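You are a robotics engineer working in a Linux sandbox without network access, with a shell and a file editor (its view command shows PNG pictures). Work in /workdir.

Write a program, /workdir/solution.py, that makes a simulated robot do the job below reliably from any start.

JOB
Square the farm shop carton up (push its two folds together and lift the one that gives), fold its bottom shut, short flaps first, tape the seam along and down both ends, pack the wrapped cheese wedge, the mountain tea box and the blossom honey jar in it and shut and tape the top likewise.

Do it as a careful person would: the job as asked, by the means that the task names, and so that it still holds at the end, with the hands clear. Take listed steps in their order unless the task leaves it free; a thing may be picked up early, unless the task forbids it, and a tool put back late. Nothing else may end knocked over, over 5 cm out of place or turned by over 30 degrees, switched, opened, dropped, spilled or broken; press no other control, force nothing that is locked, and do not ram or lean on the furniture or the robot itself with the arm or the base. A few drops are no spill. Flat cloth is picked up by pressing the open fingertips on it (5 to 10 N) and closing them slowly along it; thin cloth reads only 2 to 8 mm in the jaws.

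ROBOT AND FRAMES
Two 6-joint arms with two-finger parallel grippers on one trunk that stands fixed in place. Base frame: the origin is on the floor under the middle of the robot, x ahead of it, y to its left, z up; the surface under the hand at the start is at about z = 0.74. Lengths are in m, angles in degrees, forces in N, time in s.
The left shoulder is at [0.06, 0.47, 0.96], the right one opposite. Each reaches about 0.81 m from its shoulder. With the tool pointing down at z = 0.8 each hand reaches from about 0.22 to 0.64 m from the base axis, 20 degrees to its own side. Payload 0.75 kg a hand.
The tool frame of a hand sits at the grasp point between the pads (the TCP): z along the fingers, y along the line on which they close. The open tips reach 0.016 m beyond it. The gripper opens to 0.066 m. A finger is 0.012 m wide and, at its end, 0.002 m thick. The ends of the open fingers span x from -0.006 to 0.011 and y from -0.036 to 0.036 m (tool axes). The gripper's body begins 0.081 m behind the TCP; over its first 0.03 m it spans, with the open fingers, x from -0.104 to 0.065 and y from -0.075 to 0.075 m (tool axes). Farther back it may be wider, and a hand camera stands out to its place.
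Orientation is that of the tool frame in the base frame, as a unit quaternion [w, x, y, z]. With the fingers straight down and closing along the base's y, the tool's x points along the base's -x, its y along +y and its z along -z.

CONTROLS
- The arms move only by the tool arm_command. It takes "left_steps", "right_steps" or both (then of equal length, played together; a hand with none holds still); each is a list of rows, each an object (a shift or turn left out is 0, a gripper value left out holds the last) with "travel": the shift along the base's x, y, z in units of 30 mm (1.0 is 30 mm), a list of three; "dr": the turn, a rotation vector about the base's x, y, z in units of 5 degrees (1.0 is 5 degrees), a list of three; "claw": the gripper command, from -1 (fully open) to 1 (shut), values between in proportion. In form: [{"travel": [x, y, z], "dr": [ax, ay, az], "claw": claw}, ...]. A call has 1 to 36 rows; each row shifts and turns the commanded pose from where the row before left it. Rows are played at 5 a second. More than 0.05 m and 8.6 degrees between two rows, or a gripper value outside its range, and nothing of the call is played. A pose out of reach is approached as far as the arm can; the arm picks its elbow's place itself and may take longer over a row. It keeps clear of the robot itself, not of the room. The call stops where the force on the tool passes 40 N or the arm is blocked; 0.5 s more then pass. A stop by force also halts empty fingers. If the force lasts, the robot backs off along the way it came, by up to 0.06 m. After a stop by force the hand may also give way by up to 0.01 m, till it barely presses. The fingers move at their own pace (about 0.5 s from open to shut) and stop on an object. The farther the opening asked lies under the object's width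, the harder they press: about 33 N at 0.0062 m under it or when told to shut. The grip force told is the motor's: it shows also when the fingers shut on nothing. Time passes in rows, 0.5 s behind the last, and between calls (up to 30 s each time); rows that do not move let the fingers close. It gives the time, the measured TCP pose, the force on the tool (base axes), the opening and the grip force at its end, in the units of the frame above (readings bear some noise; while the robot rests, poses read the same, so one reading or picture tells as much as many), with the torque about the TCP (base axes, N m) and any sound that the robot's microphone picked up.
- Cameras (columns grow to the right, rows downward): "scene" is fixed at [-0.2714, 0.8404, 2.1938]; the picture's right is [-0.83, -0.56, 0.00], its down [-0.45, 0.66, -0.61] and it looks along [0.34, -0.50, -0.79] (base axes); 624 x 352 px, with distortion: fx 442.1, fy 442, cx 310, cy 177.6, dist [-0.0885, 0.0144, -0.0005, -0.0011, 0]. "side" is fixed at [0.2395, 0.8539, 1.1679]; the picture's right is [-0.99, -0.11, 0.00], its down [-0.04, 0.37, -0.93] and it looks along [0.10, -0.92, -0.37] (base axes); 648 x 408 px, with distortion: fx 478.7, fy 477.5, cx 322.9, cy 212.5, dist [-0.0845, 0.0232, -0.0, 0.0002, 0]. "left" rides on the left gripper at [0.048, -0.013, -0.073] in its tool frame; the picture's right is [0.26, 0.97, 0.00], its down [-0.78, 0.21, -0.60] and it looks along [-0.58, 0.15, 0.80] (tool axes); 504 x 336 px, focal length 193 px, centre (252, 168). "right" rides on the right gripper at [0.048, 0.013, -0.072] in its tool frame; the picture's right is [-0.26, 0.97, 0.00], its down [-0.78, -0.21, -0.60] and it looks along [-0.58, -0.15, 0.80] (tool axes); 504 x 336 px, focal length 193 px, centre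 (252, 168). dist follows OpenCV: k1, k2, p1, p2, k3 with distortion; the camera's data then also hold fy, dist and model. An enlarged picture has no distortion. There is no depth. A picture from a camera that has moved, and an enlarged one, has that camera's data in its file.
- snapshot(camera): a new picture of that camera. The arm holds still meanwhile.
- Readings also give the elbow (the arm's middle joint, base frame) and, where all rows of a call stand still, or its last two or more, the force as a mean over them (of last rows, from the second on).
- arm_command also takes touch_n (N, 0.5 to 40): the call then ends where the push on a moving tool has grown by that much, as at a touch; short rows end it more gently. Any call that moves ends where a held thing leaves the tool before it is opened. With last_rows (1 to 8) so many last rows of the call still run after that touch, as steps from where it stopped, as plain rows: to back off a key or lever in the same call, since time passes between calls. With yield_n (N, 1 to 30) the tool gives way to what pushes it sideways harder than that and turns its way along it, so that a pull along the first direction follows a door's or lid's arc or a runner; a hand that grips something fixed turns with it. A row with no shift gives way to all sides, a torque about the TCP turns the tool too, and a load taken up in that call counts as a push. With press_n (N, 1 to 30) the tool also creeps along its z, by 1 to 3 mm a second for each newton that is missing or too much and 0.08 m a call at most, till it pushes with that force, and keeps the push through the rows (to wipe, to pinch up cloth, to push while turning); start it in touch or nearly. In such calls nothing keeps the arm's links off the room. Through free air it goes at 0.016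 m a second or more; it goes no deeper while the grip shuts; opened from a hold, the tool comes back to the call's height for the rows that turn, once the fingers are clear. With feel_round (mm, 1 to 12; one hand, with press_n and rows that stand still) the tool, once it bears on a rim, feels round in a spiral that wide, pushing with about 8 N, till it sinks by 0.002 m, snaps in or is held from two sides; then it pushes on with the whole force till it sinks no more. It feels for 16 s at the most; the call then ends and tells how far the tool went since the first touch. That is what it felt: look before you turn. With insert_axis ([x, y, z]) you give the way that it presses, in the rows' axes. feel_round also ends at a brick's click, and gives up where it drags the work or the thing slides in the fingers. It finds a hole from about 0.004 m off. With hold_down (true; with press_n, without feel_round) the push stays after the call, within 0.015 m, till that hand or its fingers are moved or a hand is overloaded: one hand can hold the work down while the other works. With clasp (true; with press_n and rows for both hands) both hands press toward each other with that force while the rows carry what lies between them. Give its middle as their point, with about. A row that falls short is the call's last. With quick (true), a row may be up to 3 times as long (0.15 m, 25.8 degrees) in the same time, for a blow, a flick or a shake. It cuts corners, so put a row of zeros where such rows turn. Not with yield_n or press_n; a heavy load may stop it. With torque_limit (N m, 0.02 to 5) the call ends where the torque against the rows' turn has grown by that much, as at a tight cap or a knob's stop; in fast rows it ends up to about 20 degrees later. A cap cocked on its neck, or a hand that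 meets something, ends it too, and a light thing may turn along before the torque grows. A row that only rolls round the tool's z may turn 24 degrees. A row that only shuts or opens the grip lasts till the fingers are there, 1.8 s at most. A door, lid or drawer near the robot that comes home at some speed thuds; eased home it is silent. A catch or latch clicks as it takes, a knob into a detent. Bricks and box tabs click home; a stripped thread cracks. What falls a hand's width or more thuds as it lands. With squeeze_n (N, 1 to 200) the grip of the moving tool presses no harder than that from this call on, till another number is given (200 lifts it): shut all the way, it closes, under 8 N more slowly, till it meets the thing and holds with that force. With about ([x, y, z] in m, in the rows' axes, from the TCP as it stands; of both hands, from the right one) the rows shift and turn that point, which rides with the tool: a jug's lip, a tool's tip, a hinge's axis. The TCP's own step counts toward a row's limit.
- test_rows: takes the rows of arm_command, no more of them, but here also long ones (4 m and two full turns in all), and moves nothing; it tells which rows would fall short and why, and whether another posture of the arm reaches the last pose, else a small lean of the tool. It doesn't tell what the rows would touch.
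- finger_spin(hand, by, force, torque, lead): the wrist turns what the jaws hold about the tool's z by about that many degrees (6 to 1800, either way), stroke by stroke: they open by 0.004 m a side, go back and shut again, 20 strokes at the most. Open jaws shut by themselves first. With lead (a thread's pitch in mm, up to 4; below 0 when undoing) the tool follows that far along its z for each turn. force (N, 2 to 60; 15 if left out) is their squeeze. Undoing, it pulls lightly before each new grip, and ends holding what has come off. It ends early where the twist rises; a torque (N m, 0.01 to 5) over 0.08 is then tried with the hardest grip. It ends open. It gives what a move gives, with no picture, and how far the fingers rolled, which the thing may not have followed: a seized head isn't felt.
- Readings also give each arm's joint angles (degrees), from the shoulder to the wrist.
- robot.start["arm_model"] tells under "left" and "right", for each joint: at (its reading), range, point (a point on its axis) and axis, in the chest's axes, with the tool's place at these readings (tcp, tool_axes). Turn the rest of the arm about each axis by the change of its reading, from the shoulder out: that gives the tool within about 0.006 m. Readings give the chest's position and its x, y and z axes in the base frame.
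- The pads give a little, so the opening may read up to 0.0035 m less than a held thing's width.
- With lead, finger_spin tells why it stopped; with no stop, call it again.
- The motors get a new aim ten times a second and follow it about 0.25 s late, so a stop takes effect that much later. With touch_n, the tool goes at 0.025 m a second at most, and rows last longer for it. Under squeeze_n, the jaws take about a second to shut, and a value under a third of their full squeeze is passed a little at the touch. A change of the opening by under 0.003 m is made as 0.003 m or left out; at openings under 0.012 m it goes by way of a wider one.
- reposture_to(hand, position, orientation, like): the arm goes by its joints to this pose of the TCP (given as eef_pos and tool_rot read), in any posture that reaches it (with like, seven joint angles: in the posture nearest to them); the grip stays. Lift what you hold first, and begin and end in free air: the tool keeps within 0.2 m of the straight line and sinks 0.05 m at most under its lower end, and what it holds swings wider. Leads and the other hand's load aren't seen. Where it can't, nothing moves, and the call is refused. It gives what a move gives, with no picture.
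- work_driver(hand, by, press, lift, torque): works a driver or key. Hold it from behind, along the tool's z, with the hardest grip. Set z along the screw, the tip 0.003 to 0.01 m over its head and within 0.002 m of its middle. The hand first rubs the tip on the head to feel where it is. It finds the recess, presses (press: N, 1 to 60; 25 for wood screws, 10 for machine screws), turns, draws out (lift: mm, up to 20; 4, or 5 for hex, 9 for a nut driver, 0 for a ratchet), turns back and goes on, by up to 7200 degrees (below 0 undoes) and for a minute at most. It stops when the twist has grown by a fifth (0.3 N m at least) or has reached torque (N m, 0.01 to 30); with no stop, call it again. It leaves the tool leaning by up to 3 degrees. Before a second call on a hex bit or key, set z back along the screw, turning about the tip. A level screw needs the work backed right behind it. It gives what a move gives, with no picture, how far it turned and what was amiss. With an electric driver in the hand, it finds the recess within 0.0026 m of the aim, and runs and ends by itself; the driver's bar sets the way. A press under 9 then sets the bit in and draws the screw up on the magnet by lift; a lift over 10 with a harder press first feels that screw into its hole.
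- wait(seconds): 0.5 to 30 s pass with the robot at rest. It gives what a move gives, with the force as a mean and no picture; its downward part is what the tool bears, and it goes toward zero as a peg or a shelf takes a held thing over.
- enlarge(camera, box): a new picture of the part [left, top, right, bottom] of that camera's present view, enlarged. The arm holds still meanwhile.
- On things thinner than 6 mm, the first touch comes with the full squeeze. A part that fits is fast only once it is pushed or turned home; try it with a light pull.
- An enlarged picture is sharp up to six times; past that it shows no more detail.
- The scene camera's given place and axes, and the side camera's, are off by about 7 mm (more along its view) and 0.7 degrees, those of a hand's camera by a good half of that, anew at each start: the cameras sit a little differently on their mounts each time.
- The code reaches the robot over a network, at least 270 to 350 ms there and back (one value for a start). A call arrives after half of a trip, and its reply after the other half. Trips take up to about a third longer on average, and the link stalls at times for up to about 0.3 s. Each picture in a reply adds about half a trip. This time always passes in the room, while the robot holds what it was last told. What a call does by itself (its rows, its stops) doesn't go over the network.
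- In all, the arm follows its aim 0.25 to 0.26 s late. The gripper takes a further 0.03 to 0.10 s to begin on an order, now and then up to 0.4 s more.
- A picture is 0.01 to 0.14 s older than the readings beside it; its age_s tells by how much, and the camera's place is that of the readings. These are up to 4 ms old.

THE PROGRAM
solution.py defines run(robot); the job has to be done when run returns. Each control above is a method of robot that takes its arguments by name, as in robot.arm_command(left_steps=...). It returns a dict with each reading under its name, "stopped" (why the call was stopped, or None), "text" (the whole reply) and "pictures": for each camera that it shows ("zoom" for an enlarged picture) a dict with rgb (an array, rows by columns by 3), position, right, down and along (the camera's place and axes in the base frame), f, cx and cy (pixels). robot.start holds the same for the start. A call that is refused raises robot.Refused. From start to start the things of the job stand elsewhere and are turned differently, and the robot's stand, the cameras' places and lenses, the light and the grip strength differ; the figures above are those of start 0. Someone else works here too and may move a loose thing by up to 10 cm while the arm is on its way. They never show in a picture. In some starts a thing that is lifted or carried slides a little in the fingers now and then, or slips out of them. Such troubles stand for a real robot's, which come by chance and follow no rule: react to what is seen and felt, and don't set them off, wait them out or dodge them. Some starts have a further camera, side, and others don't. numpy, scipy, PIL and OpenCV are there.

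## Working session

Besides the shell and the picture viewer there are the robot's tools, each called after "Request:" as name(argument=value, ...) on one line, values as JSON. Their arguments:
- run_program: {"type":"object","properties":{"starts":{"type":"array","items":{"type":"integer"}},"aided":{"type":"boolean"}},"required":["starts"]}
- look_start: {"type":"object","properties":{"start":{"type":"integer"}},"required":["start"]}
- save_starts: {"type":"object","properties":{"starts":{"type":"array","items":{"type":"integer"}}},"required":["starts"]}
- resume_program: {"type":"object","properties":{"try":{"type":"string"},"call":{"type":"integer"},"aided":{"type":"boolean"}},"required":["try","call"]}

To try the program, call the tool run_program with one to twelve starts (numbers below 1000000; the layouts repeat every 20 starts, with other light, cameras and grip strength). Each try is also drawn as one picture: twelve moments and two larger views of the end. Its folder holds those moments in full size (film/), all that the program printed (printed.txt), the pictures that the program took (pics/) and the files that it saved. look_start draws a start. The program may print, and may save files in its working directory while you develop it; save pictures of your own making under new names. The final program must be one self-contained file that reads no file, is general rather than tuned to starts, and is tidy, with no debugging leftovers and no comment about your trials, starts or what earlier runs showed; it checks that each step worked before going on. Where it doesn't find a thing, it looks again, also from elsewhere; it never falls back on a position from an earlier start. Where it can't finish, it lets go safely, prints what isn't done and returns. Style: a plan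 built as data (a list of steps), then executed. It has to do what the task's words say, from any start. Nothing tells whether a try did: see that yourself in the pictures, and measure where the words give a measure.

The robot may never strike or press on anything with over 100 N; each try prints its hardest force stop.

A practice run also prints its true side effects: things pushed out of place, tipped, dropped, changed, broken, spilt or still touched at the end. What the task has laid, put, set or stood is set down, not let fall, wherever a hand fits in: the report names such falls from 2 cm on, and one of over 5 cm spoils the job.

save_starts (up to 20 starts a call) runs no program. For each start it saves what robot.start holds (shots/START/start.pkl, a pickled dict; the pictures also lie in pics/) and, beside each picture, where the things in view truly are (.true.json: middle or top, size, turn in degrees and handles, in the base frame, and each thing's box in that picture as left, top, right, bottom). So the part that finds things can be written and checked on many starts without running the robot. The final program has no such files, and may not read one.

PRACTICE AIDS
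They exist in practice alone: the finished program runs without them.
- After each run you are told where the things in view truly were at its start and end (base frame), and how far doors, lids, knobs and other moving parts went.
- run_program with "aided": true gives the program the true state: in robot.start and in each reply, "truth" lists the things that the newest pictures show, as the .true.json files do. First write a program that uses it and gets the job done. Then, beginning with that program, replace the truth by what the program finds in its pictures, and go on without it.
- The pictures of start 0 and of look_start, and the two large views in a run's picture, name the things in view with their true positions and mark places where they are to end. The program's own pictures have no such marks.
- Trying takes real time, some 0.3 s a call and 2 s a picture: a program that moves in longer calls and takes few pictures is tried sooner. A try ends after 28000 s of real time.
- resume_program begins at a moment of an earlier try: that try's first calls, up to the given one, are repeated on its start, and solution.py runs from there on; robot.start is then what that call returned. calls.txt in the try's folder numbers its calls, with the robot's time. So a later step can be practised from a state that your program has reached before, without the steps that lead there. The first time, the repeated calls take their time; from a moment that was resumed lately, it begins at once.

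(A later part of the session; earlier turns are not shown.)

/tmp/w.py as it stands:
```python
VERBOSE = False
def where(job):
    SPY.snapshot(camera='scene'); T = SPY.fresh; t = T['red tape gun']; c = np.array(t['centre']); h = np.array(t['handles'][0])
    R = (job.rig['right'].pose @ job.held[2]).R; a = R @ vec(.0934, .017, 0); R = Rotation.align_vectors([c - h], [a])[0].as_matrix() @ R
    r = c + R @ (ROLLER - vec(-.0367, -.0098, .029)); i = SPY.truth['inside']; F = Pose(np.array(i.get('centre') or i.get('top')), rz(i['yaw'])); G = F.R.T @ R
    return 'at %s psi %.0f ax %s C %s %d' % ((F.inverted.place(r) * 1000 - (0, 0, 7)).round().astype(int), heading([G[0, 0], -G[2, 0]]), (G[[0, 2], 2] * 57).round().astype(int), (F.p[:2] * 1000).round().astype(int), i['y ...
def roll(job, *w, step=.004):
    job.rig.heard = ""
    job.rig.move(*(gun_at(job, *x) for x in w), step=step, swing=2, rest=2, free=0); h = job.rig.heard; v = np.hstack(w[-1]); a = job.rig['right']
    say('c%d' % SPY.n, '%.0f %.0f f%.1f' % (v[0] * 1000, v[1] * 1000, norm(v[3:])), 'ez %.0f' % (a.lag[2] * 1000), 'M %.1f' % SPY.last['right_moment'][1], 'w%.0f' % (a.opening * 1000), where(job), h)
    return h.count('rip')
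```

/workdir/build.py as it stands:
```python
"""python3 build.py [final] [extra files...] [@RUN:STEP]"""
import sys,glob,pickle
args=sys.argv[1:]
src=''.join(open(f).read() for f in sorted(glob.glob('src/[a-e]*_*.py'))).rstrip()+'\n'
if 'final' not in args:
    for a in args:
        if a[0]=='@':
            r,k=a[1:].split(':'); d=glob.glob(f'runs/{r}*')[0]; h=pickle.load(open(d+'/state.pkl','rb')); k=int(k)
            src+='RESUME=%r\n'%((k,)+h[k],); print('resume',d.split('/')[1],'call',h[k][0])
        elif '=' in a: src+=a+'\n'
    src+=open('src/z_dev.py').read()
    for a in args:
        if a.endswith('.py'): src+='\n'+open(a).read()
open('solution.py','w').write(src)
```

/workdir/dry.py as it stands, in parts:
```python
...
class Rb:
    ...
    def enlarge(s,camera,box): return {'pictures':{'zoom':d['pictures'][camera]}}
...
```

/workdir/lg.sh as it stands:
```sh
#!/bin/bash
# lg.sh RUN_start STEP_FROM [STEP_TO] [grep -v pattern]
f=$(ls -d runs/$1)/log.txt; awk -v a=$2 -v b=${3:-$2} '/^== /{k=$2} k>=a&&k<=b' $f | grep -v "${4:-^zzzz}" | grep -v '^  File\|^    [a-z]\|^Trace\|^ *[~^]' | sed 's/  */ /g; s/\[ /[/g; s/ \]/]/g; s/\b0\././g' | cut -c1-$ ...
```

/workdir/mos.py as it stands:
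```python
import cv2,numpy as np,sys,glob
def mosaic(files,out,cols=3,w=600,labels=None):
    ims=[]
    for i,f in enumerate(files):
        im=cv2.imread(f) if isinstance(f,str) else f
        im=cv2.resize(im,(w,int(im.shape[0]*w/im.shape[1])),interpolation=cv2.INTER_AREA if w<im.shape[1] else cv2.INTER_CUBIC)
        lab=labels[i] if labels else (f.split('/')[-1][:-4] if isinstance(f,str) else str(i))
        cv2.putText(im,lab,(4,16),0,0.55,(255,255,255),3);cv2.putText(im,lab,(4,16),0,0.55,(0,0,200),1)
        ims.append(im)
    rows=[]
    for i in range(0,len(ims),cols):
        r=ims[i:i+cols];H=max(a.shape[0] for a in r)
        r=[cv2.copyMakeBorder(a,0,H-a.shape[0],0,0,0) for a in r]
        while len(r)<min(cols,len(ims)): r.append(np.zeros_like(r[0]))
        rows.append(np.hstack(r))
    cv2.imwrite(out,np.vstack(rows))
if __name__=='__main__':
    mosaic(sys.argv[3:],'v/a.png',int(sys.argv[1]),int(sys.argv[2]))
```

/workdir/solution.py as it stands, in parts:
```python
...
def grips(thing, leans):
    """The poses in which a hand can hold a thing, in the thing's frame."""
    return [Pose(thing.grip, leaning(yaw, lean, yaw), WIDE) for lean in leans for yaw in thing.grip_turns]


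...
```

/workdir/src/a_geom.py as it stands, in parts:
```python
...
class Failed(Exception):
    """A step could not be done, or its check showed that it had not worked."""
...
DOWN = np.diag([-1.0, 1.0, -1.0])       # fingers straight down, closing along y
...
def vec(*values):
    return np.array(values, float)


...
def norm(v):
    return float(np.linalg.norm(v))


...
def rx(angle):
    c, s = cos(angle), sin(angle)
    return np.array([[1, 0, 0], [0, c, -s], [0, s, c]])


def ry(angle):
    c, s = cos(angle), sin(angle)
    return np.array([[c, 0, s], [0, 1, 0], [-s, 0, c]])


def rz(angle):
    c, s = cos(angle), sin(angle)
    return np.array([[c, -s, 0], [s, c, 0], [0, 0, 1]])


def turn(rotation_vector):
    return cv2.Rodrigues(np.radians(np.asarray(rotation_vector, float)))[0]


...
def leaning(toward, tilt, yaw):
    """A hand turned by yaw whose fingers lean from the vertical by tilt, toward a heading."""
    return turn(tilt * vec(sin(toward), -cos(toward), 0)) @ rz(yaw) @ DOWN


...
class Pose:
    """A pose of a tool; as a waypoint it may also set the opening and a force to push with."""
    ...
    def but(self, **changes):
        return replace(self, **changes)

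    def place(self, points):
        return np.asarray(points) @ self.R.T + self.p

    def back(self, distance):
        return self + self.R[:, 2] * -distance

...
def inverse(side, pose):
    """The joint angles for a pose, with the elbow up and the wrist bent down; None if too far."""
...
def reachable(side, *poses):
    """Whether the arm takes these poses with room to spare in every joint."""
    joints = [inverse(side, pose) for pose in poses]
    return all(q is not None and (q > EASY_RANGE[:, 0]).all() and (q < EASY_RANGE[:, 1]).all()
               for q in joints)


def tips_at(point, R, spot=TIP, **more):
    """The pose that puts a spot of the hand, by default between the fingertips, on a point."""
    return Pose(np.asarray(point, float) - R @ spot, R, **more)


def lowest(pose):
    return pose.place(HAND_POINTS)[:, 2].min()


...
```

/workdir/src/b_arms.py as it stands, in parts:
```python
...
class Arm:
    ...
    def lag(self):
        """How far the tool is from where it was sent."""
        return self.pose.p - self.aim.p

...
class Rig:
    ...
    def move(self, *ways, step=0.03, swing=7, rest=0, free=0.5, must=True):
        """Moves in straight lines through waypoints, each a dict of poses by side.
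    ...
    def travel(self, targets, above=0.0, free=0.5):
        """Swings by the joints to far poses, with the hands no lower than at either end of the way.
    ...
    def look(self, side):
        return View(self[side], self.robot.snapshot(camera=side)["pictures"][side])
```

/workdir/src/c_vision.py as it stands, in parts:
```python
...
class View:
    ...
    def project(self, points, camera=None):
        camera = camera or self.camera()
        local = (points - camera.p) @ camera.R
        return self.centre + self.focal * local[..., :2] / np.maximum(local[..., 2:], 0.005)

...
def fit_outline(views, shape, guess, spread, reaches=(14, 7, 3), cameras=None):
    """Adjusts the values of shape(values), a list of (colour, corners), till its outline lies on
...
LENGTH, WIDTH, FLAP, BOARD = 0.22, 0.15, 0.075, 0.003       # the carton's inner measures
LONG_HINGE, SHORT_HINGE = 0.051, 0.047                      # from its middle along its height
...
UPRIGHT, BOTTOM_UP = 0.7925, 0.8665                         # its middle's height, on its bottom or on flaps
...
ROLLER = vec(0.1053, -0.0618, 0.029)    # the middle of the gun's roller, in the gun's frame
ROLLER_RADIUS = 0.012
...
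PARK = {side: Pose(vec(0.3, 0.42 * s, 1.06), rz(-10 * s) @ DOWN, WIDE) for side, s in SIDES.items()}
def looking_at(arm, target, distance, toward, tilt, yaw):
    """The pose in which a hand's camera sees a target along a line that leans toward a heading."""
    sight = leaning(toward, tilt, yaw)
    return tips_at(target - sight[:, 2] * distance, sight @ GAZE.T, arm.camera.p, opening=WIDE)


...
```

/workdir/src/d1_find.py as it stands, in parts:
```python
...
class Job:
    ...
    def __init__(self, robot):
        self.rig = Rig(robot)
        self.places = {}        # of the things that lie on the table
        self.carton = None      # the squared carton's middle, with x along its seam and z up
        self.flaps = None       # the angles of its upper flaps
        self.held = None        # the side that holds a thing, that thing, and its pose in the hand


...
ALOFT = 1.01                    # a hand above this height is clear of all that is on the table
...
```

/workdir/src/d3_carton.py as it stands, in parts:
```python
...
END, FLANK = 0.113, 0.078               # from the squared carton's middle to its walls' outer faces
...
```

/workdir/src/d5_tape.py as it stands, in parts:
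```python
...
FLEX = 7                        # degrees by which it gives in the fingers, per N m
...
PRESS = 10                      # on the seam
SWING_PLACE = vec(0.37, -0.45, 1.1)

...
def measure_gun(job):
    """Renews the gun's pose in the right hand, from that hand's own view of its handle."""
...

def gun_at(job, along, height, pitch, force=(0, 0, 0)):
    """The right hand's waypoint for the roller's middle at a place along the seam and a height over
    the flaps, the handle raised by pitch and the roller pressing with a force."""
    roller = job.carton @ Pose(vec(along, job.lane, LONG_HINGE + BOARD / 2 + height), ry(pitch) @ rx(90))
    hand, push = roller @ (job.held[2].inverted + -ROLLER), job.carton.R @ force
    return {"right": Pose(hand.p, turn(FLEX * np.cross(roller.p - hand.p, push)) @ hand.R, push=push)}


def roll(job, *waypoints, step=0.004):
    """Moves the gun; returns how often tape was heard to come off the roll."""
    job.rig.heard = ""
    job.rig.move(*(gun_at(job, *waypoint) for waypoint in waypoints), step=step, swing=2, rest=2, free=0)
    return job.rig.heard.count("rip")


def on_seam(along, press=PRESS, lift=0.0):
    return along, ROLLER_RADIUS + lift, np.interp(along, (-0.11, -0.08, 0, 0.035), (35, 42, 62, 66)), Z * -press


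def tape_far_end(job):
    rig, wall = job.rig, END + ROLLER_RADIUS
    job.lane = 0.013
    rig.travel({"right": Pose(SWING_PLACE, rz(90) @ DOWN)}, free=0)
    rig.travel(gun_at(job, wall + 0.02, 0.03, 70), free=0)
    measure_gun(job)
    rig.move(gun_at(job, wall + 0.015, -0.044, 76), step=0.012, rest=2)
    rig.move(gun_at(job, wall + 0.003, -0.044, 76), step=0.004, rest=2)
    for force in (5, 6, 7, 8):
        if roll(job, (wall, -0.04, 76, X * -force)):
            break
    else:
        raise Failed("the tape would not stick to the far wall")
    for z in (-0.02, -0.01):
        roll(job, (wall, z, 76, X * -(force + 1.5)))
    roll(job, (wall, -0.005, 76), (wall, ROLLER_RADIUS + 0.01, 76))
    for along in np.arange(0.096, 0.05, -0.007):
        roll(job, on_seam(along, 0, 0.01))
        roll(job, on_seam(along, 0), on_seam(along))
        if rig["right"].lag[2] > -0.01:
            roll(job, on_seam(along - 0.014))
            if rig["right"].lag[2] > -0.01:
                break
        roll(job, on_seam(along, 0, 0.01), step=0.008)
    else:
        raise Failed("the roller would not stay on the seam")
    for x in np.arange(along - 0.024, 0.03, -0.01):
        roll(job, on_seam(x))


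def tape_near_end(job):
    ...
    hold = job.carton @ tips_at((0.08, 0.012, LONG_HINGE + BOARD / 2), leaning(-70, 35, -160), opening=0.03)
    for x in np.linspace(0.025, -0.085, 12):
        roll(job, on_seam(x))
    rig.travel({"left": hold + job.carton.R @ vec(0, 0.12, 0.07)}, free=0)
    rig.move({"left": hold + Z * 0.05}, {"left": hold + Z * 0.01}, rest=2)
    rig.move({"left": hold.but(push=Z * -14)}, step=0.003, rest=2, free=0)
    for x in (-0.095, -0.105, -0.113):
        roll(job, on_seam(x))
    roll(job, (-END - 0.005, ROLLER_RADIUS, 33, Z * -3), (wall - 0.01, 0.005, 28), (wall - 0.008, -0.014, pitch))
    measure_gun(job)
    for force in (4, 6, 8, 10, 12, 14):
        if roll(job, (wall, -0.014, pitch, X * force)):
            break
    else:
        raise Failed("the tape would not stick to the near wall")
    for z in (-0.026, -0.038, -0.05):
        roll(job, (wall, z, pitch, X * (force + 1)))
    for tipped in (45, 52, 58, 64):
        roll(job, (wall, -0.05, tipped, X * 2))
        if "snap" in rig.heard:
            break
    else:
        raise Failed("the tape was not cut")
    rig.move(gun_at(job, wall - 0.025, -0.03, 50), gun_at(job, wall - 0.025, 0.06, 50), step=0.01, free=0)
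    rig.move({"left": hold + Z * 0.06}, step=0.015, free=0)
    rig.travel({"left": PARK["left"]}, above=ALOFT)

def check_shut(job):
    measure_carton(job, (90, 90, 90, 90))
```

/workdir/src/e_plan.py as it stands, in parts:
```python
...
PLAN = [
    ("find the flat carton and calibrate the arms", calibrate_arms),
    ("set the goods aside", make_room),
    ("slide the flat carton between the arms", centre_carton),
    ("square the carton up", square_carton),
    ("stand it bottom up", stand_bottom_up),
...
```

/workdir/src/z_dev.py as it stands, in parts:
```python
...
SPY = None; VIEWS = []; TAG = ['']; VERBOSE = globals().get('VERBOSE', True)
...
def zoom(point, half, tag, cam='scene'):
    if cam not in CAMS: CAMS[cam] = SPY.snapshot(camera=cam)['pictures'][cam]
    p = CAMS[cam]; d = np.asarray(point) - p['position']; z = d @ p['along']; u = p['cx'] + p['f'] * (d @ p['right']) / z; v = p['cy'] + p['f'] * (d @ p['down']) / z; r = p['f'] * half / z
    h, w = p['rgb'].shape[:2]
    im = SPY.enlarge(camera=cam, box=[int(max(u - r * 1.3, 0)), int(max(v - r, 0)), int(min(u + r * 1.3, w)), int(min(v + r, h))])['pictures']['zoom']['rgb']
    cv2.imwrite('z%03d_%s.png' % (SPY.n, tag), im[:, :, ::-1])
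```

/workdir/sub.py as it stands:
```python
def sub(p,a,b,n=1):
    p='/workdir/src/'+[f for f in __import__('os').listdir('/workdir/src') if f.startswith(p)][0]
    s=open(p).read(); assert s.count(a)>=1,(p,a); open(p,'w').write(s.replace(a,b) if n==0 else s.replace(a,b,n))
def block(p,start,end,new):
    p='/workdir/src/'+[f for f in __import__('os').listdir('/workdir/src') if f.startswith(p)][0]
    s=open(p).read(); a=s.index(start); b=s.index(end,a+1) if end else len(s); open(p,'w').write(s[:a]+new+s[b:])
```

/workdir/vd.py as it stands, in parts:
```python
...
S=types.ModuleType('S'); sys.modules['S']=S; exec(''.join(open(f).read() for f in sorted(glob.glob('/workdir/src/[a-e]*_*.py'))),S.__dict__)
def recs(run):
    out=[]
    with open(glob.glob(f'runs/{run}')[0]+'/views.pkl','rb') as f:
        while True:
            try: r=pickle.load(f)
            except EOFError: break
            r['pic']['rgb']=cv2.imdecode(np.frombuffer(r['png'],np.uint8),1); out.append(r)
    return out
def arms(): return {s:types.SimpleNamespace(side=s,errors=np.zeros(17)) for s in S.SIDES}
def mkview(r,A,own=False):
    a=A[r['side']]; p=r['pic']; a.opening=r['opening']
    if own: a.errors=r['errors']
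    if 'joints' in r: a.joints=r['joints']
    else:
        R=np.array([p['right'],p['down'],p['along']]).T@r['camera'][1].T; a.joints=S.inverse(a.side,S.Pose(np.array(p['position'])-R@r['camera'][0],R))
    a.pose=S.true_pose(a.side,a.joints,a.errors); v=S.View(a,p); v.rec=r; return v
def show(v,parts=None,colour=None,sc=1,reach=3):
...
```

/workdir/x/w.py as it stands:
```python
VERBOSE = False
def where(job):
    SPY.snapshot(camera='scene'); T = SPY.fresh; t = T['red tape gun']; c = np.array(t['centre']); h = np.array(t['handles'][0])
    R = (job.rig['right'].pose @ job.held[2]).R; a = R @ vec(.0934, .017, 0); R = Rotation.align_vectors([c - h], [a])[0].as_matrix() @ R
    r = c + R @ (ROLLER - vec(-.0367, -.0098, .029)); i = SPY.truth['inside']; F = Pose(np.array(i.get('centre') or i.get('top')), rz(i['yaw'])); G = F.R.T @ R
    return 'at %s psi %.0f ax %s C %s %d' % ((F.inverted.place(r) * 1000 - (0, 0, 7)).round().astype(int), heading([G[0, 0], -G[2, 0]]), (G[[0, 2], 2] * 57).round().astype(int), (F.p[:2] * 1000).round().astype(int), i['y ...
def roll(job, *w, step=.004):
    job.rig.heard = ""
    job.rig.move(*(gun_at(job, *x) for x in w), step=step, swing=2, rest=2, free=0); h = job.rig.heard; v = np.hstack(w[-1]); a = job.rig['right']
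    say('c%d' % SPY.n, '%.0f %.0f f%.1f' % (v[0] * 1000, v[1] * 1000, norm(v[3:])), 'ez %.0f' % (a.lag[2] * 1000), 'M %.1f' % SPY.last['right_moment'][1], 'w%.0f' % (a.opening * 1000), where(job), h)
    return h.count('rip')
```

```bash
cd /workdir
cat t13.py; cat vd.py
```

```text
from vd import *
A=arms(); V=[mkview(r,A,True) for r in recs('054_start10') if r['n'] in (167,170,174,177)]+[mkview(r,arms(),True) for r in recs('053_start10') if r['n']==169]; Z=S.Z
G0=S.grips(S.GUN,[0])[0].inverted
def pose(x): return S.Pose(np.array(x[1:4]),S.ry(-x[0]))@G0
for v in V: v.known[:]=True
for rad,hx,hw in ((.004,-.0575,.012),(.005,-.0575,.012),(.006,-.0575,.012),(.005,-.0575,.013)):
  H=S.rounded((-.19,hx),(-.027-hw,-.027+hw),(.012,.046),rad); ims=[]; print(rad,hx,hw)
  for v in V:
    sh=lambda x:[('red',(v.tool@pose(x)).place(H))]
    f=S.fit_outline([v],sh,(43 if v.rec['n']!=169 else 20,.008,0,0),(5,.01,.0015,.003),(30,15,7,3)); print('  ',f.values*[1,1e3,1e3,1e3],round(f.support,2),f.matched,pose(f.values).place(S.ROLLER))
    ims.append(show(v,sh(f.values),'red',sc=2)[:,250:750])
  if rad==.005 and hw==.012: mosaic(ims,'v/a.png',5,300)
import pickle,cv2,numpy as np,glob,types,time,sys
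from mos import mosaic
np.set_printoptions(precision=3,suppress=True,linewidth=200)
S=types.ModuleType('S'); sys.modules['S']=S; exec(''.join(open(f).read() for f in sorted(glob.glob('/workdir/src/[a-e]*_*.py'))),S.__dict__)
def recs(run):
    out=[]
    with open(glob.glob(f'runs/{run}')[0]+'/views.pkl','rb') as f:
        while True:
            try: r=pickle.load(f)
            except EOFError: break
            r['pic']['rgb']=cv2.imdecode(np.frombuffer(r['png'],np.uint8),1); out.append(r)
    return out
def arms(): return {s:types.SimpleNamespace(side=s,errors=np.zeros(17)) for s in S.SIDES}
def mkview(r,A,own=False):
    a=A[r['side']]; p=r['pic']; a.opening=r['opening']
    if own: a.errors=r['errors']
    if 'joints' in r: a.joints=r['joints']
    else:
        R=np.array([p['right'],p['down'],p['along']]).T@r['camera'][1].T; a.joints=S.inverse(a.side,S.Pose(np.array(p['position'])-R@r['camera'][0],R))
    a.pose=S.true_pose(a.side,a.joints,a.errors); v=S.View(a,p); v.rec=r; return v
def show(v,parts=None,colour=None,sc=1,reach=3):
    im=v.rec['pic']['rgb'][:,:,::-1].copy()
    if colour:
        e=v.evidence(colour); im[e==0]=im[e==0]//2+(60,0,0); im[e>0]=im[e>0]//2+(0,110,0)
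    im=cv2.resize(im,None,fx=sc,fy=sc,interpolation=cv2.INTER_CUBIC)
    if parts is not None:
        for p in v.project(S.points_of(S.outline(v,parts,v.camera()),parts)): cv2.circle(im,tuple(np.int32(np.clip((p+.5)*sc-.5,-1e4,1e4)*4)),4,(255,0,255),-1,shift=2)
        for p in S.match_edges(v,parts,v.camera(),reach)[1]: cv2.circle(im,tuple(np.int32(((p+.5)*sc-.5)*4)),3,(0,255,255),-1,shift=2)
    return im
def truth(R):
    T={}
    for r in R: T.update(r['truth'])
    return T
```

```bash
cd /workdir; cat > t14.py <<'EOF'
from vd import *
V=[mkview(r,arms(),True) for r in recs('064_start10')]+[mkview(r,arms(),True) for r in recs('055_start10')][-1:]
G0=S.grips(S.GUN,[0])[0].inverted
def pose(x): return S.Pose(np.array(x[1:4]),S.ry(-x[0]))@G0
ims=[]
for v in V:
    v.known[:]=True; sh=lambda x:[('red',(v.tool@pose(x)).place(S.HANDLE))]
    f=S.fit_outline([v],sh,(43,.008,0,0),(5,.01,.0015,.003),(30,15,7,3)); print(v.rec['n'],f.values*[1,1e3,1e3,1e3],round(f.support,2),f.matched,f.in_sight)
    ims+= [cv2.convertScaleAbs(show(v),alpha=1.8),show(v,sh(f.values),'red')]
mosaic(ims,'v/a.png',2,504)
EOF
python3 t14.py
```

```text
170 [41.71  12.372 -1.346  2.823] 0.53 [59] [106]
233 [47.718 15.74  -1.553  5.313] 0.39 [46] [112]
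187 [48.409 15.95  -1.076  5.475] 0.43 [50] [112]
```

View /workdir/v/a.png

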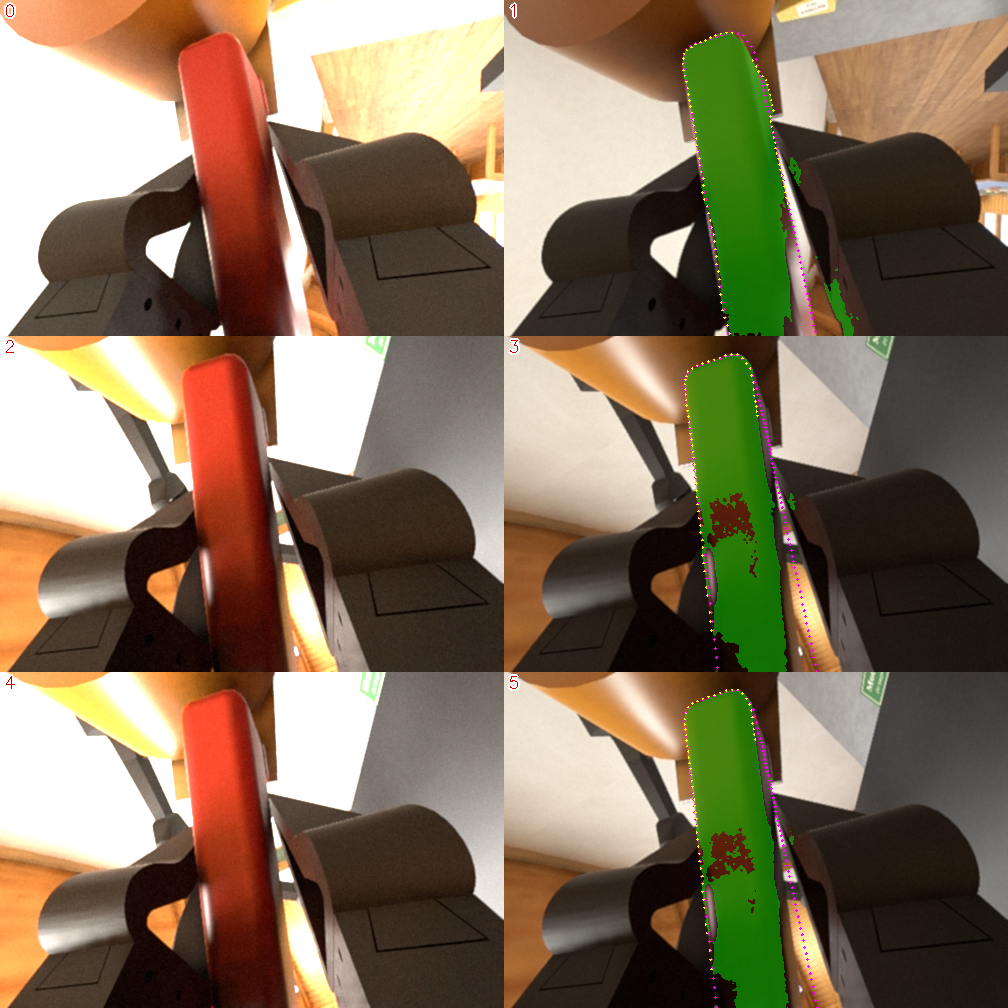

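```bash
cd /workdir; cat > /tmp/ed.py <<'EOF'
from sub import *
block('d5','''    roll(job, (-END - 0.005, ROLLER_RADIUS, 33''','''    for tipped in''','''    roll(job, (-END - 0.005, ROLLER_RADIUS, 33, Z * -3), (wall - 0.01, 0.005, 28), (wall - 0.008, -0.016, pitch))
    for force in (4, 6, 8, 10, 12):
        if roll(job, (wall, -0.016, pitch, X * force)):
            break
    else:
        raise Failed("the tape would not stick to the near wall")
    for z in (-0.028, -0.04, -0.052):
        roll(job, (wall, z, pitch, X * (force + 1.5)))
''')
sub('d5','''    rig.move(gun_at(job, wall + 0.015, -0.044, 76), step=0.012, rest=2)
    rig.move(gun_at(job, wall + 0.003, -0.044, 76), step=0.004, rest=2)''','''    rig.move(gun_at(job, wall + 0.015, -0.048, 76), step=0.012, rest=2)
    rig.move(gun_at(job, wall + 0.003, -0.048, 76), step=0.004, rest=2)''')
sub('d5','(wall, -0.04, 76, X * -force)','(wall, -0.048, 76, X * -force)')
sub('d5','for z in (-0.02, -0.01):','for z in (-0.03, -0.012):')
EOF
python3 /tmp/ed.py
cat > /tmp/x1.py <<'EOF'
def shot(job):
    top = job.carton.place((0, 0, .05)); zoom(top, .16, 'end')
PLAN[12] = ('shot', lambda job: (check_shut(job), shot(job))); LAST = 14
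EOF
python3 build.py x/w.py /tmp/x1.py @064_start10:10
```

```text
resume 064_start10 call 196
```

Request:
resume_program(try="064_start10", call=196, aided=true)

```text
start 10: the program ran to its end; ended at 761 s after 89 calls; force stops 0; side effects: none; picture: runs/065_start10/film.png
truly, at the start (base frame, m): farm shop carton middle [0.375, -0.125, 0.742], turned -90.0 degrees; wrapped cheese wedge middle [0.377, 0.276, 0.76], turned -153.0 degrees; farm shop carton inside top [0.33, -0.125, 0.818], turned -90.0 degrees; mountain tea box middle [0.527, 0.107, 0.76], turned -171.0 degrees; blossom honey jar middle [0.384, 0.109, 0.771], turned -175.0 degrees; farm shop carton left bottom flap middle [0.29, -0.09, 0.748], turned to 0.0 degrees (shut 90.0, open 0.0); farm shop carton left wall middle [0.375, -0.09, 0.748], turned to 2.0 degrees (shut 90.0, open 0.0); farm shop carton front bottom flap middle [0.286, -0.125, 0.742], turned to 0.0 degrees (shut 90.0, open 0.0); farm shop carton left top flap middle [0.46, -0.09, 0.748], turned to 0.0 degrees (shut 90.0, open 0.0); farm shop carton front top flap middle [0.464, -0.125, 0.742], turned to 0.0 degrees (shut 90.0, open 0.0); farm shop carton back bottom flap middle [0.286, -0.275, 0.751], turned to 0.0 degrees (shut 90.0, open 0.0); farm shop carton back wall middle [0.375, -0.275, 0.751], turned to 178.0 degrees (shut 90.0, open 0.0); farm shop carton right bottom flap middle [0.29, -0.31, 0.744], turned to -0.0 degrees (shut 90.0, open 0.0); farm shop carton right wall middle [0.375, -0.31, 0.744], turned to 2.0 degrees (shut 90.0, open 0.0); farm shop carton back top flap middle [0.464, -0.275, 0.751], turned to 0.0 degrees (shut 90.0, open 0.0); farm shop carton right top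 flap middle [0.46, -0.31, 0.744], turned to -0.0 degrees (shut 90.0, open 0.0)
truly, at the end (base frame, m): farm shop carton middle [0.328, -0.092, 0.792], turned 162.0 degrees; wrapped cheese wedge middle [0.57, 0.25, 0.76], turned 0.0 degrees; farm shop carton inside top [0.352, -0.019, 0.748], turned 162.0 degrees; mountain tea box middle [0.255, 0.196, 0.76], turned -90.0 degrees; blossom honey jar middle [0.574, 0.151, 0.771], turned -178.0 degrees; farm shop carton back top flap middle [0.389, 0.072, 0.875], turned to -32.6 degrees (shut 90.0, open 0.0); farm shop carton front top flap middle [0.322, -0.111, 0.875], turned to -32.1 degrees (shut 90.0, open 0.0); farm shop carton right top flap middle [0.249, 0.016, 0.877], turned to 0.0 degrees (shut 90.0, open 0.0); farm shop carton left top flap middle [0.461, -0.055, 0.877], turned to -0.0 degrees (shut 90.0, open 0.0); farm shop carton back wall middle [0.382, 0.052, 0.792], turned to 87.7 degrees (shut 90.0, open 0.0); farm shop carton right wall middle [0.249, 0.016, 0.792], turned to 92.3 degrees (shut 90.0, open 0.0); farm shop carton left wall middle [0.461, -0.055, 0.792], turned to 92.3 degrees (shut 90.0, open 0.0); farm shop carton right bottom flap middle [0.285, 0.002, 0.748], turned to 93.3 degrees (shut 90.0, open 0.0); farm shop carton back bottom flap middle [0.37, 0.016, 0.742], turned to 90.4 degrees (shut 90.0, open 0.0); farm shop carton front bottom flap middle [0.34, -0.055, 0.742], turned to 90.2 degrees (shut 90.0, open 0.0); farm shop carton left bottom flap middle [0.426, -0.041, 0.747], turned to 92.7 degrees (shut 90.0, open 0.0)
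truly, parts that move: farm shop carton left bottom flap turns from 90 (shut) to 0 (open) degrees: 0 at the start, 0 to 94.6 on the way, 92.7 at the end; farm shop carton left wall turns from 90 (shut) to 0 (open) degrees: 2 at the start, 2 to 92.4 on the way, 92.3 at the end; farm shop carton front bottom flap turns from 90 (shut) to 0 (open) degrees: 0 at the start, 0 to 90.5 on the way, 90.2 at the end; farm shop carton left top flap turns from 90 (shut) to 0 (open) degrees: 0 at the start, 0 to 0 on the way, -0 at the end; farm shop carton front top flap turns from 90 (shut) to 0 (open) degrees: 0 at the start, -64.8 to 4.1 on the way, -32.1 at the end; farm shop carton back bottom flap turns from 90 (shut) to 0 (open) degrees: 0 at the start, 0 to 90.5 on the way, 90.4 at the end; farm shop carton back wall turns from 90 (shut) to 0 (open) degrees: 178 at the start, 87.6 to 178 on the way, 87.7 at the end; farm shop carton right bottom flap turns from 90 (shut) to 0 (open) degrees: -0 at the start, -0 to 96.3 on the way, 93.3 at the end
calls 285
```

```bash
cd /workdir; ./lg.sh 065_start10 10 14 "TEXT None" | tail -n +14; ls runs/065_start10
```

```text
c225 -95 12 f10.0 ez 0 M -.6 w20 at [-91 9 12] psi 40 ax [1 1] C [357 -18] -19 
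c227 -105 12 f10.0 ez -0 M -.7 w20 at [-102 11 12] psi 38 ax [2 1] C [356 -19] -19 : rip
c229 -113 12 f10.0 ez 0 M -.7 w20 at [-109 10 11] psi 37 ax [1 1] C [356 -19] -19 
c231 -133 -16 f0.0 ez 5 M .6 w19 at [-137 5 -23] psi 20 ax [-2 -1] C [357 -19] -19 
c233 -125 -16 f4.0 ez -1 M .8 w19 at [-129 4 -21] psi 17 ax [-1 -1] C [359 -19] -19 : rip
c235 -125 -28 f5.5 ez 4 M .9 w19 at [-129 3 -28] psi 17 ax [-2 -2] C [359 -19] -19 
c237 -125 -40 f5.5 ez 5 M .9 w19 at [-130 -1 -41] psi 18 ax [-2 -2] C [359 -19] -19 : rip
c239 -125 -52 f5.5 ez 5 M .7 w19 at [-134 -33 -55] psi 18 ax [-12 -1] C [359 -19] -19 
c241 -125 -50 f2.0 ez -5 M .2 w19 at [-137 -36 -56] psi 48 ax [-10 7] C [359 -19] -19 
c243 -125 -50 f2.0 ez -3 M .2 w19 at [-138 -31 -54] psi 54 ax [-8 7] C [359 -19] -19 
c245 -125 -50 f2.0 ez -0 M .2 w19 at [-141 -30 -51] psi 60 ax [-8 7] C [359 -19] -19 : snap
== 11 put the tape gun back (call 249)
== 12 shot (call 258)
 TRUE c262 [.355 -.015 .866] hd -18.9 Zz -1.00 th 92 bbf=90 fbf=90 lbf=95 rbf=96
 carton [.358 -.008 -18.426 87.291 80.956 82.483 84.89 88.742] support [.83]
== 13 turn the carton upright (call 264)
 TRUE c276 [.358 -.019 .792] hd -18.3 Zz 1.00 th 92 bbf=90 fbf=90 lbf=93 rbf=93
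 carton [.361 -.013 -17.81 91.479 -.567 -.771 1.357 .477] support [.89]
== 14 spread the top's long flaps (call 276)
 TRUE c285 [.355 -.02 .792] hd -18.4 Zz 1.00 th 92 bbf=90 btf=-33 fbf=90 ftf=-32 lbf=93 rbf=93
 carton [.358 -.013 -17.979 91.22 -32.771 -1.076 -32.515 1.625] support [.9]
calls.txt
film
film.png
log.txt
pics
printed.txt
solution.py
state.pkl
views.pkl
z264_end.png
```

View /workdir/runs/065_start10/z264_end.png

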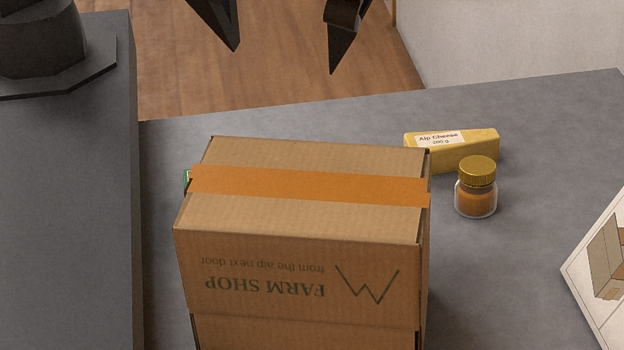

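```bash
cd /workdir
cat > t15.py <<'EOF'
from vd import *
V=[mkview(r,arms(),True) for r in recs(sys.argv[1]) if r['n'] in eval(sys.argv[2])]
mosaic([show(v) for v in V],'v/a.png',2,504); print([(v.rec['n'],v.rec['side']) for v in V])
EOF
python3 t15.py 065_start10 "range(259,277)"
```

```text
[(261, 'left'), (262, 'right'), (275, 'left'), (276, 'right')]
```

View /workdir/v/a.png

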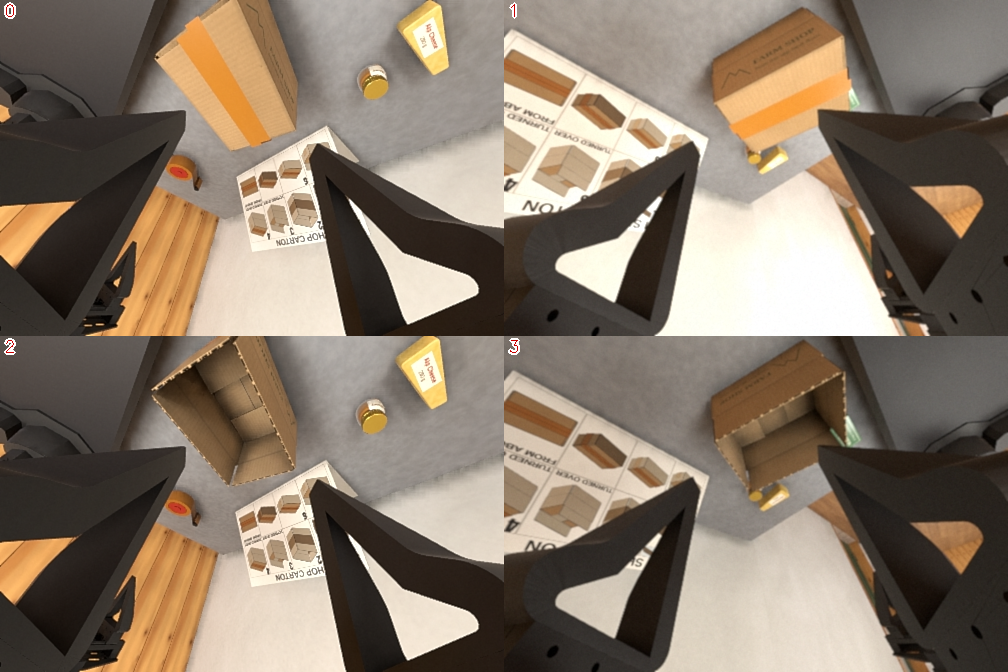

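```bash
cd /workdir; cat > /tmp/ed.py <<'EOF'
from sub import *
block('d5','def gun_at','def check_shut','''def gun_at(job, along, height, pitch, force=(0, 0, 0)):
    """The right hand's waypoint for the roller's middle at a place along the seam and a height over
    the flaps, the handle raised by pitch and the roller pressing with a force."""
    roller = job.carton @ Pose(vec(along, job.lane, LONG_HINGE + BOARD / 2 + height),
                               ry(pitch) @ rx(90) @ ry(STEADYING))
    hand, push = roller @ (job.held[2].inverted + -ROLLER), job.carton.R @ force
    return {"right": Pose(hand.p, turn(FLEX * np.cross(roller.p - hand.p, push)) @ hand.R, push=push)}


def roll(job, *stations, step=0.004):
    """Moves the gun; returns whether tape was heard to come off the roll."""
    job.rig.heard = ""
    job.rig.move(*(gun_at(job, *station) for station in stations), step=step, swing=2, rest=2, free=0)
    return "rip" in job.rig.heard


def on_seam(along, press=10):
    return along, ROLLER_RADIUS, np.interp(along, (-0.11, -0.08, 0, 0.035), (35, 42, 62, 66)), Z * -press


def pressing(station, share):
    return *station[:3], station[3] * share


def lifted(station):
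    along, height, pitch, force = station
    return along - 0.012 * np.sign(force[0]), height - 0.012 * np.sign(force[2]), pitch


def lay(job, stations, landed=False):
    """Rolls the tape on through some stations. Where it falls silent, the roller goes back to where
    it was last heard and tries again, harder or a little to one side."""
    remedies, lane, share = iter(REMEDIES), job.lane, 1
    heard, at = 0 if landed else -2, 0
    while at < len(stations):
        if not landed:
            roll(job, lifted(stations[at]), step=0.008)
        if roll(job, *[pressing(stations[at], 0)] * (not landed), pressing(stations[at], share)):
            heard = at
        landed = at - heard < 2
        if landed:
            at += 1
            continue
        roll(job, lifted(stations[at]), step=0.008)
        aside, share = next(remedies, (None, None))
        if aside is None:
            raise Failed("the tape would not stick")
        job.lane, at = lane + aside, max(heard, 0)
        heard = at - 1 if heard >= 0 else heard


def feel_for_far_edge(job):
    """Presses the roller down a little farther in each time, till it no longer slips off the edge."""
    for along in np.arange(0.106, 0.05, -0.007):
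        station = on_seam(along, 12)
        roll(job, lifted(station), step=0.008)
        roll(job, pressing(station, 0), station)
        stays = job.rig["right"].lag[2] > -0.014
        roll(job, lifted(station), step=0.008)
        if stays:
            return along
    raise Failed("the roller would not stay on the seam")


def tape_far_end(job):
    rig, job.lane = job.rig, LANE
    rig.travel({"right": Pose(SWING_PLACE, rz(90) @ DOWN)}, free=0)
    rig.travel(gun_at(job, WALL + 0.02, 0.03, 70), free=0)
    measure_gun(job)
    rig.move(gun_at(job, WALL + 0.015, -0.048, 76), step=0.012, rest=2)
    lay(job, [(WALL, height, 76, X * -force) for height, force in ((-0.048, 6.5), (-0.029, 7), (-0.011, 7))])
    roll(job, (WALL, -0.005, 76), (WALL, 2 * ROLLER_RADIUS, 74))
    edge = feel_for_far_edge(job)
    lay(job, [on_seam(along) for along in np.linspace(edge - 0.014, 0.03, 4)])


def tape_near_end(job):
    """The left hand makes way while the roller holds the flaps, and then steadies the far end."""
    rig = job.rig
    pitch = 15 if job.carton.p[2] > UPRIGHT else 26
    left = rig["left"].aim.but(push=np.zeros(3))
    rig.move({"left": left.back(0.025)}, {"left": left + job.carton.R @ vec(-0.01, 0.15, 0.05)}, step=0.015, free=0)
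    lay(job, [on_seam(along) for along in np.linspace(0.03, -0.085, 7)], landed=True)
    hold = job.carton @ tips_at((0.08, 0.012, LONG_HINGE + BOARD / 2), leaning(-70, 35, -160), opening=0.03)
    rig.travel({"left": hold + job.carton.R @ vec(0, 0.12, 0.07)}, free=0)
    rig.move({"left": hold + Z * 0.05}, {"left": hold + Z * 0.01}, rest=2)
    rig.move({"left": hold.but(push=Z * -14)}, step=0.003, rest=2, free=0)
    roll(job, on_seam(-END), on_seam(-END - 0.005, 3), (-WALL - 0.01, 0.005, 28))
    lay(job, [(-WALL, height, pitch, X * 6) for height in (-0.012, -0.032, -0.052)])
    for tipped in (50, 56, 62, 68):
        roll(job, (-WALL, -0.05, tipped, X * 2))
        if "snap" in rig.heard:
            break
    else:
        raise Failed("the tape was not cut")
    rig.move(gun_at(job, -WALL - 0.025, -0.03, 50), gun_at(job, -WALL - 0.025, 0.06, 50), step=0.01, free=0)
    rig.move({"left": hold + Z * 0.06}, step=0.015, free=0)
    rig.travel({"left": PARK["left"]}, above=ALOFT)


''')
block('d5','PRESS = ','SWING_PLACE','''STEADYING = 4                   # leaning the gun by this much keeps its tail against the hand under load
WALL = END + ROLLER_RADIUS      # where the roller touches an end wall
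LANE = 0.018                    # the roller's aim beside the seam, at which the tape takes best
REMEDIES = ((0, 1.25), (0.009, 1.2), (-0.009, 1.2), (0.018, 1.2), (-0.018, 1.2), (0.027, 1.3), (0, 1.5))
''')
sub('d1','''        self.held = None ''','''        self.gun_rest = None    # the right hand's pose when it took the tape gun
        self.lane = None        # how far to the left of the seam the roller is aimed
        self.held = None ''')
EOF
python3 /tmp/ed.py
cat > /tmp/x1.py <<'EOF'
def walls(job):
    rig = job.rig; t = job.carton.place((-.113, 0, .02))
    P = [p for p in (looking_at(rig['left'], t, d, a, b, c) for d in (.25, .3) for a in (-70, -60, -50, -40) for b in (45, 55) for c in range(0, 360, 30)) if reachable('left', p) and lowest(p) > .9]
    P.sort(key=lambda p: norm(inverse('left', p) - inverse('left', PARK['left']))); rig.travel({'left': P[0]}, above=ALOFT); v = rig.look('left')
    u = v.project(t); im = SPY.enlarge(camera='left', box=[int(max(u[0] - 110, 0)), int(max(u[1] - 75, 0)), int(min(u[0] + 110, 504)), int(min(u[1] + 75, 336))])['pictures']['zoom']['rgb']; cv2.imwrite('z%03d_near.png' % SPY.n, im[:, :, ::-1])
def shot(job):
    check_shut(job); walls(job)
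PLAN[12] = ('shot', shot); PLAN[24] = ('shot', shot)
EOF
cp /tmp/x1.py x/shot.py; python3 build.py x/w.py x/shot.py @055_start10:9
```

```text
resume 055_start10 call 166
```

Request:
resume_program(try="055_start10", call=166, aided=true)

```text
start 10: the program ran to its end; ended at 1245 s after 350 calls; force stops 0; side effects: parcel back top is still touched; parcel gun is still touched; picture: runs/066_start10/film.png
truly, at the start (base frame, m): farm shop carton middle [0.375, -0.125, 0.742], turned -90.0 degrees; wrapped cheese wedge middle [0.377, 0.276, 0.76], turned -153.0 degrees; farm shop carton inside top [0.33, -0.125, 0.818], turned -90.0 degrees; mountain tea box middle [0.527, 0.107, 0.76], turned -171.0 degrees; blossom honey jar middle [0.384, 0.109, 0.771], turned -175.0 degrees; farm shop carton left bottom flap middle [0.29, -0.09, 0.748], turned to 0.0 degrees (shut 90.0, open 0.0); farm shop carton left wall middle [0.375, -0.09, 0.748], turned to 2.0 degrees (shut 90.0, open 0.0); farm shop carton front bottom flap middle [0.286, -0.125, 0.742], turned to 0.0 degrees (shut 90.0, open 0.0); farm shop carton left top flap middle [0.46, -0.09, 0.748], turned to 0.0 degrees (shut 90.0, open 0.0); farm shop carton front top flap middle [0.464, -0.125, 0.742], turned to 0.0 degrees (shut 90.0, open 0.0); farm shop carton back bottom flap middle [0.286, -0.275, 0.751], turned to 0.0 degrees (shut 90.0, open 0.0); farm shop carton back wall middle [0.375, -0.275, 0.751], turned to 178.0 degrees (shut 90.0, open 0.0); farm shop carton right bottom flap middle [0.29, -0.31, 0.744], turned to -0.0 degrees (shut 90.0, open 0.0); farm shop carton right wall middle [0.375, -0.31, 0.744], turned to 2.0 degrees (shut 90.0, open 0.0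); farm shop carton back top flap middle [0.464, -0.275, 0.751], turned to 0.0 degrees (shut 90.0, open 0.0); farm shop carton right top flap middle [0.46, -0.31, 0.744], turned to -0.0 degrees (shut 90.0, open 0.0)
truly, at the end (base frame, m): farm shop carton middle [0.349, -0.085, 0.792], turned 165.0 degrees; wrapped cheese wedge middle [0.428, -0.04, 0.767], turned -109.0 degrees; mountain tea box middle [0.306, 0.007, 0.767], turned -104.0 degrees; blossom honey jar middle [0.368, -0.014, 0.774], turned 106.0 degrees; farm shop carton left top flap middle [0.443, -0.03, 0.839], turned to 90.0 degrees (shut 90.0, open 0.0); farm shop carton back top flap middle [0.385, 0.025, 0.843], turned to 90.3 degrees (shut 90.0, open 0.0); farm shop carton front top flap middle [0.359, -0.048, 0.843], turned to 90.1 degrees (shut 90.0, open 0.0); farm shop carton left wall middle [0.48, -0.042, 0.792], turned to 92.1 degrees (shut 90.0, open 0.0); red tape gun middle [0.128, 0.076, 0.908], turned -28.0 degrees; farm shop carton back wall middle [0.395, 0.061, 0.792], turned to 87.9 degrees (shut 90.0, open 0.0); farm shop carton left bottom flap middle [0.443, -0.03, 0.745], turned to 89.7 degrees (shut 90.0, open 0.0); farm shop carton right top flap middle [0.3, 0.007, 0.839], turned to 90.2 degrees (shut 90.0, open 0.0); farm shop carton back bottom flap middle [0.385, 0.025, 0.742], turned to 90.0 degrees (shut 90.0, open 0.0); farm shop carton front bottom flap middle [0.359, -0.048, 0.742], turned to 90.0 degrees (shut 90.0, open 0.0); farm shop carton right bottom flap middle [0.3, 0.007, 0.745], turned to 89.7 degrees (shut 90.0, open 0.0); farm shop carton right wall middle [0.264, 0.018, 0.792], turned to 92.1 degrees (shut 90.0, open 0.0)
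truly, parts that move: farm shop carton left bottom flap turns from 90 (shut) to 0 (open) degrees: 0 at the start, 0 to 94.6 on the way, 89.7 at the end; farm shop carton left wall turns from 90 (shut) to 0 (open) degrees: 2 at the start, 2 to 92.4 on the way, 92.1 at the end; farm shop carton front bottom flap turns from 90 (shut) to 0 (open) degrees: 0 at the start, 0 to 90.5 on the way, 90 at the end; farm shop carton left top flap turns from 90 (shut) to 0 (open) degrees: 0 at the start, 0 to 132 on the way, 90 at the end; farm shop carton front top flap turns from 90 (shut) to 0 (open) degrees: 0 at the start, -63.8 to 90.3 on the way, 90.1 at the end; farm shop carton back bottom flap turns from 90 (shut) to 0 (open) degrees: 0 at the start, 0 to 90.5 on the way, 90 at the end; farm shop carton back wall turns from 90 (shut) to 0 (open) degrees: 178 at the start, 87.6 to 178 on the way, 87.9 at the end; farm shop carton right bottom flap turns from 90 (shut) to 0 (open) degrees: -0 at the start, -0 to 96.3 on the way, 89.7 at the end
FAILED 22 tape the top's seam and near end Failed('the tape would not stick')
calls 516
```

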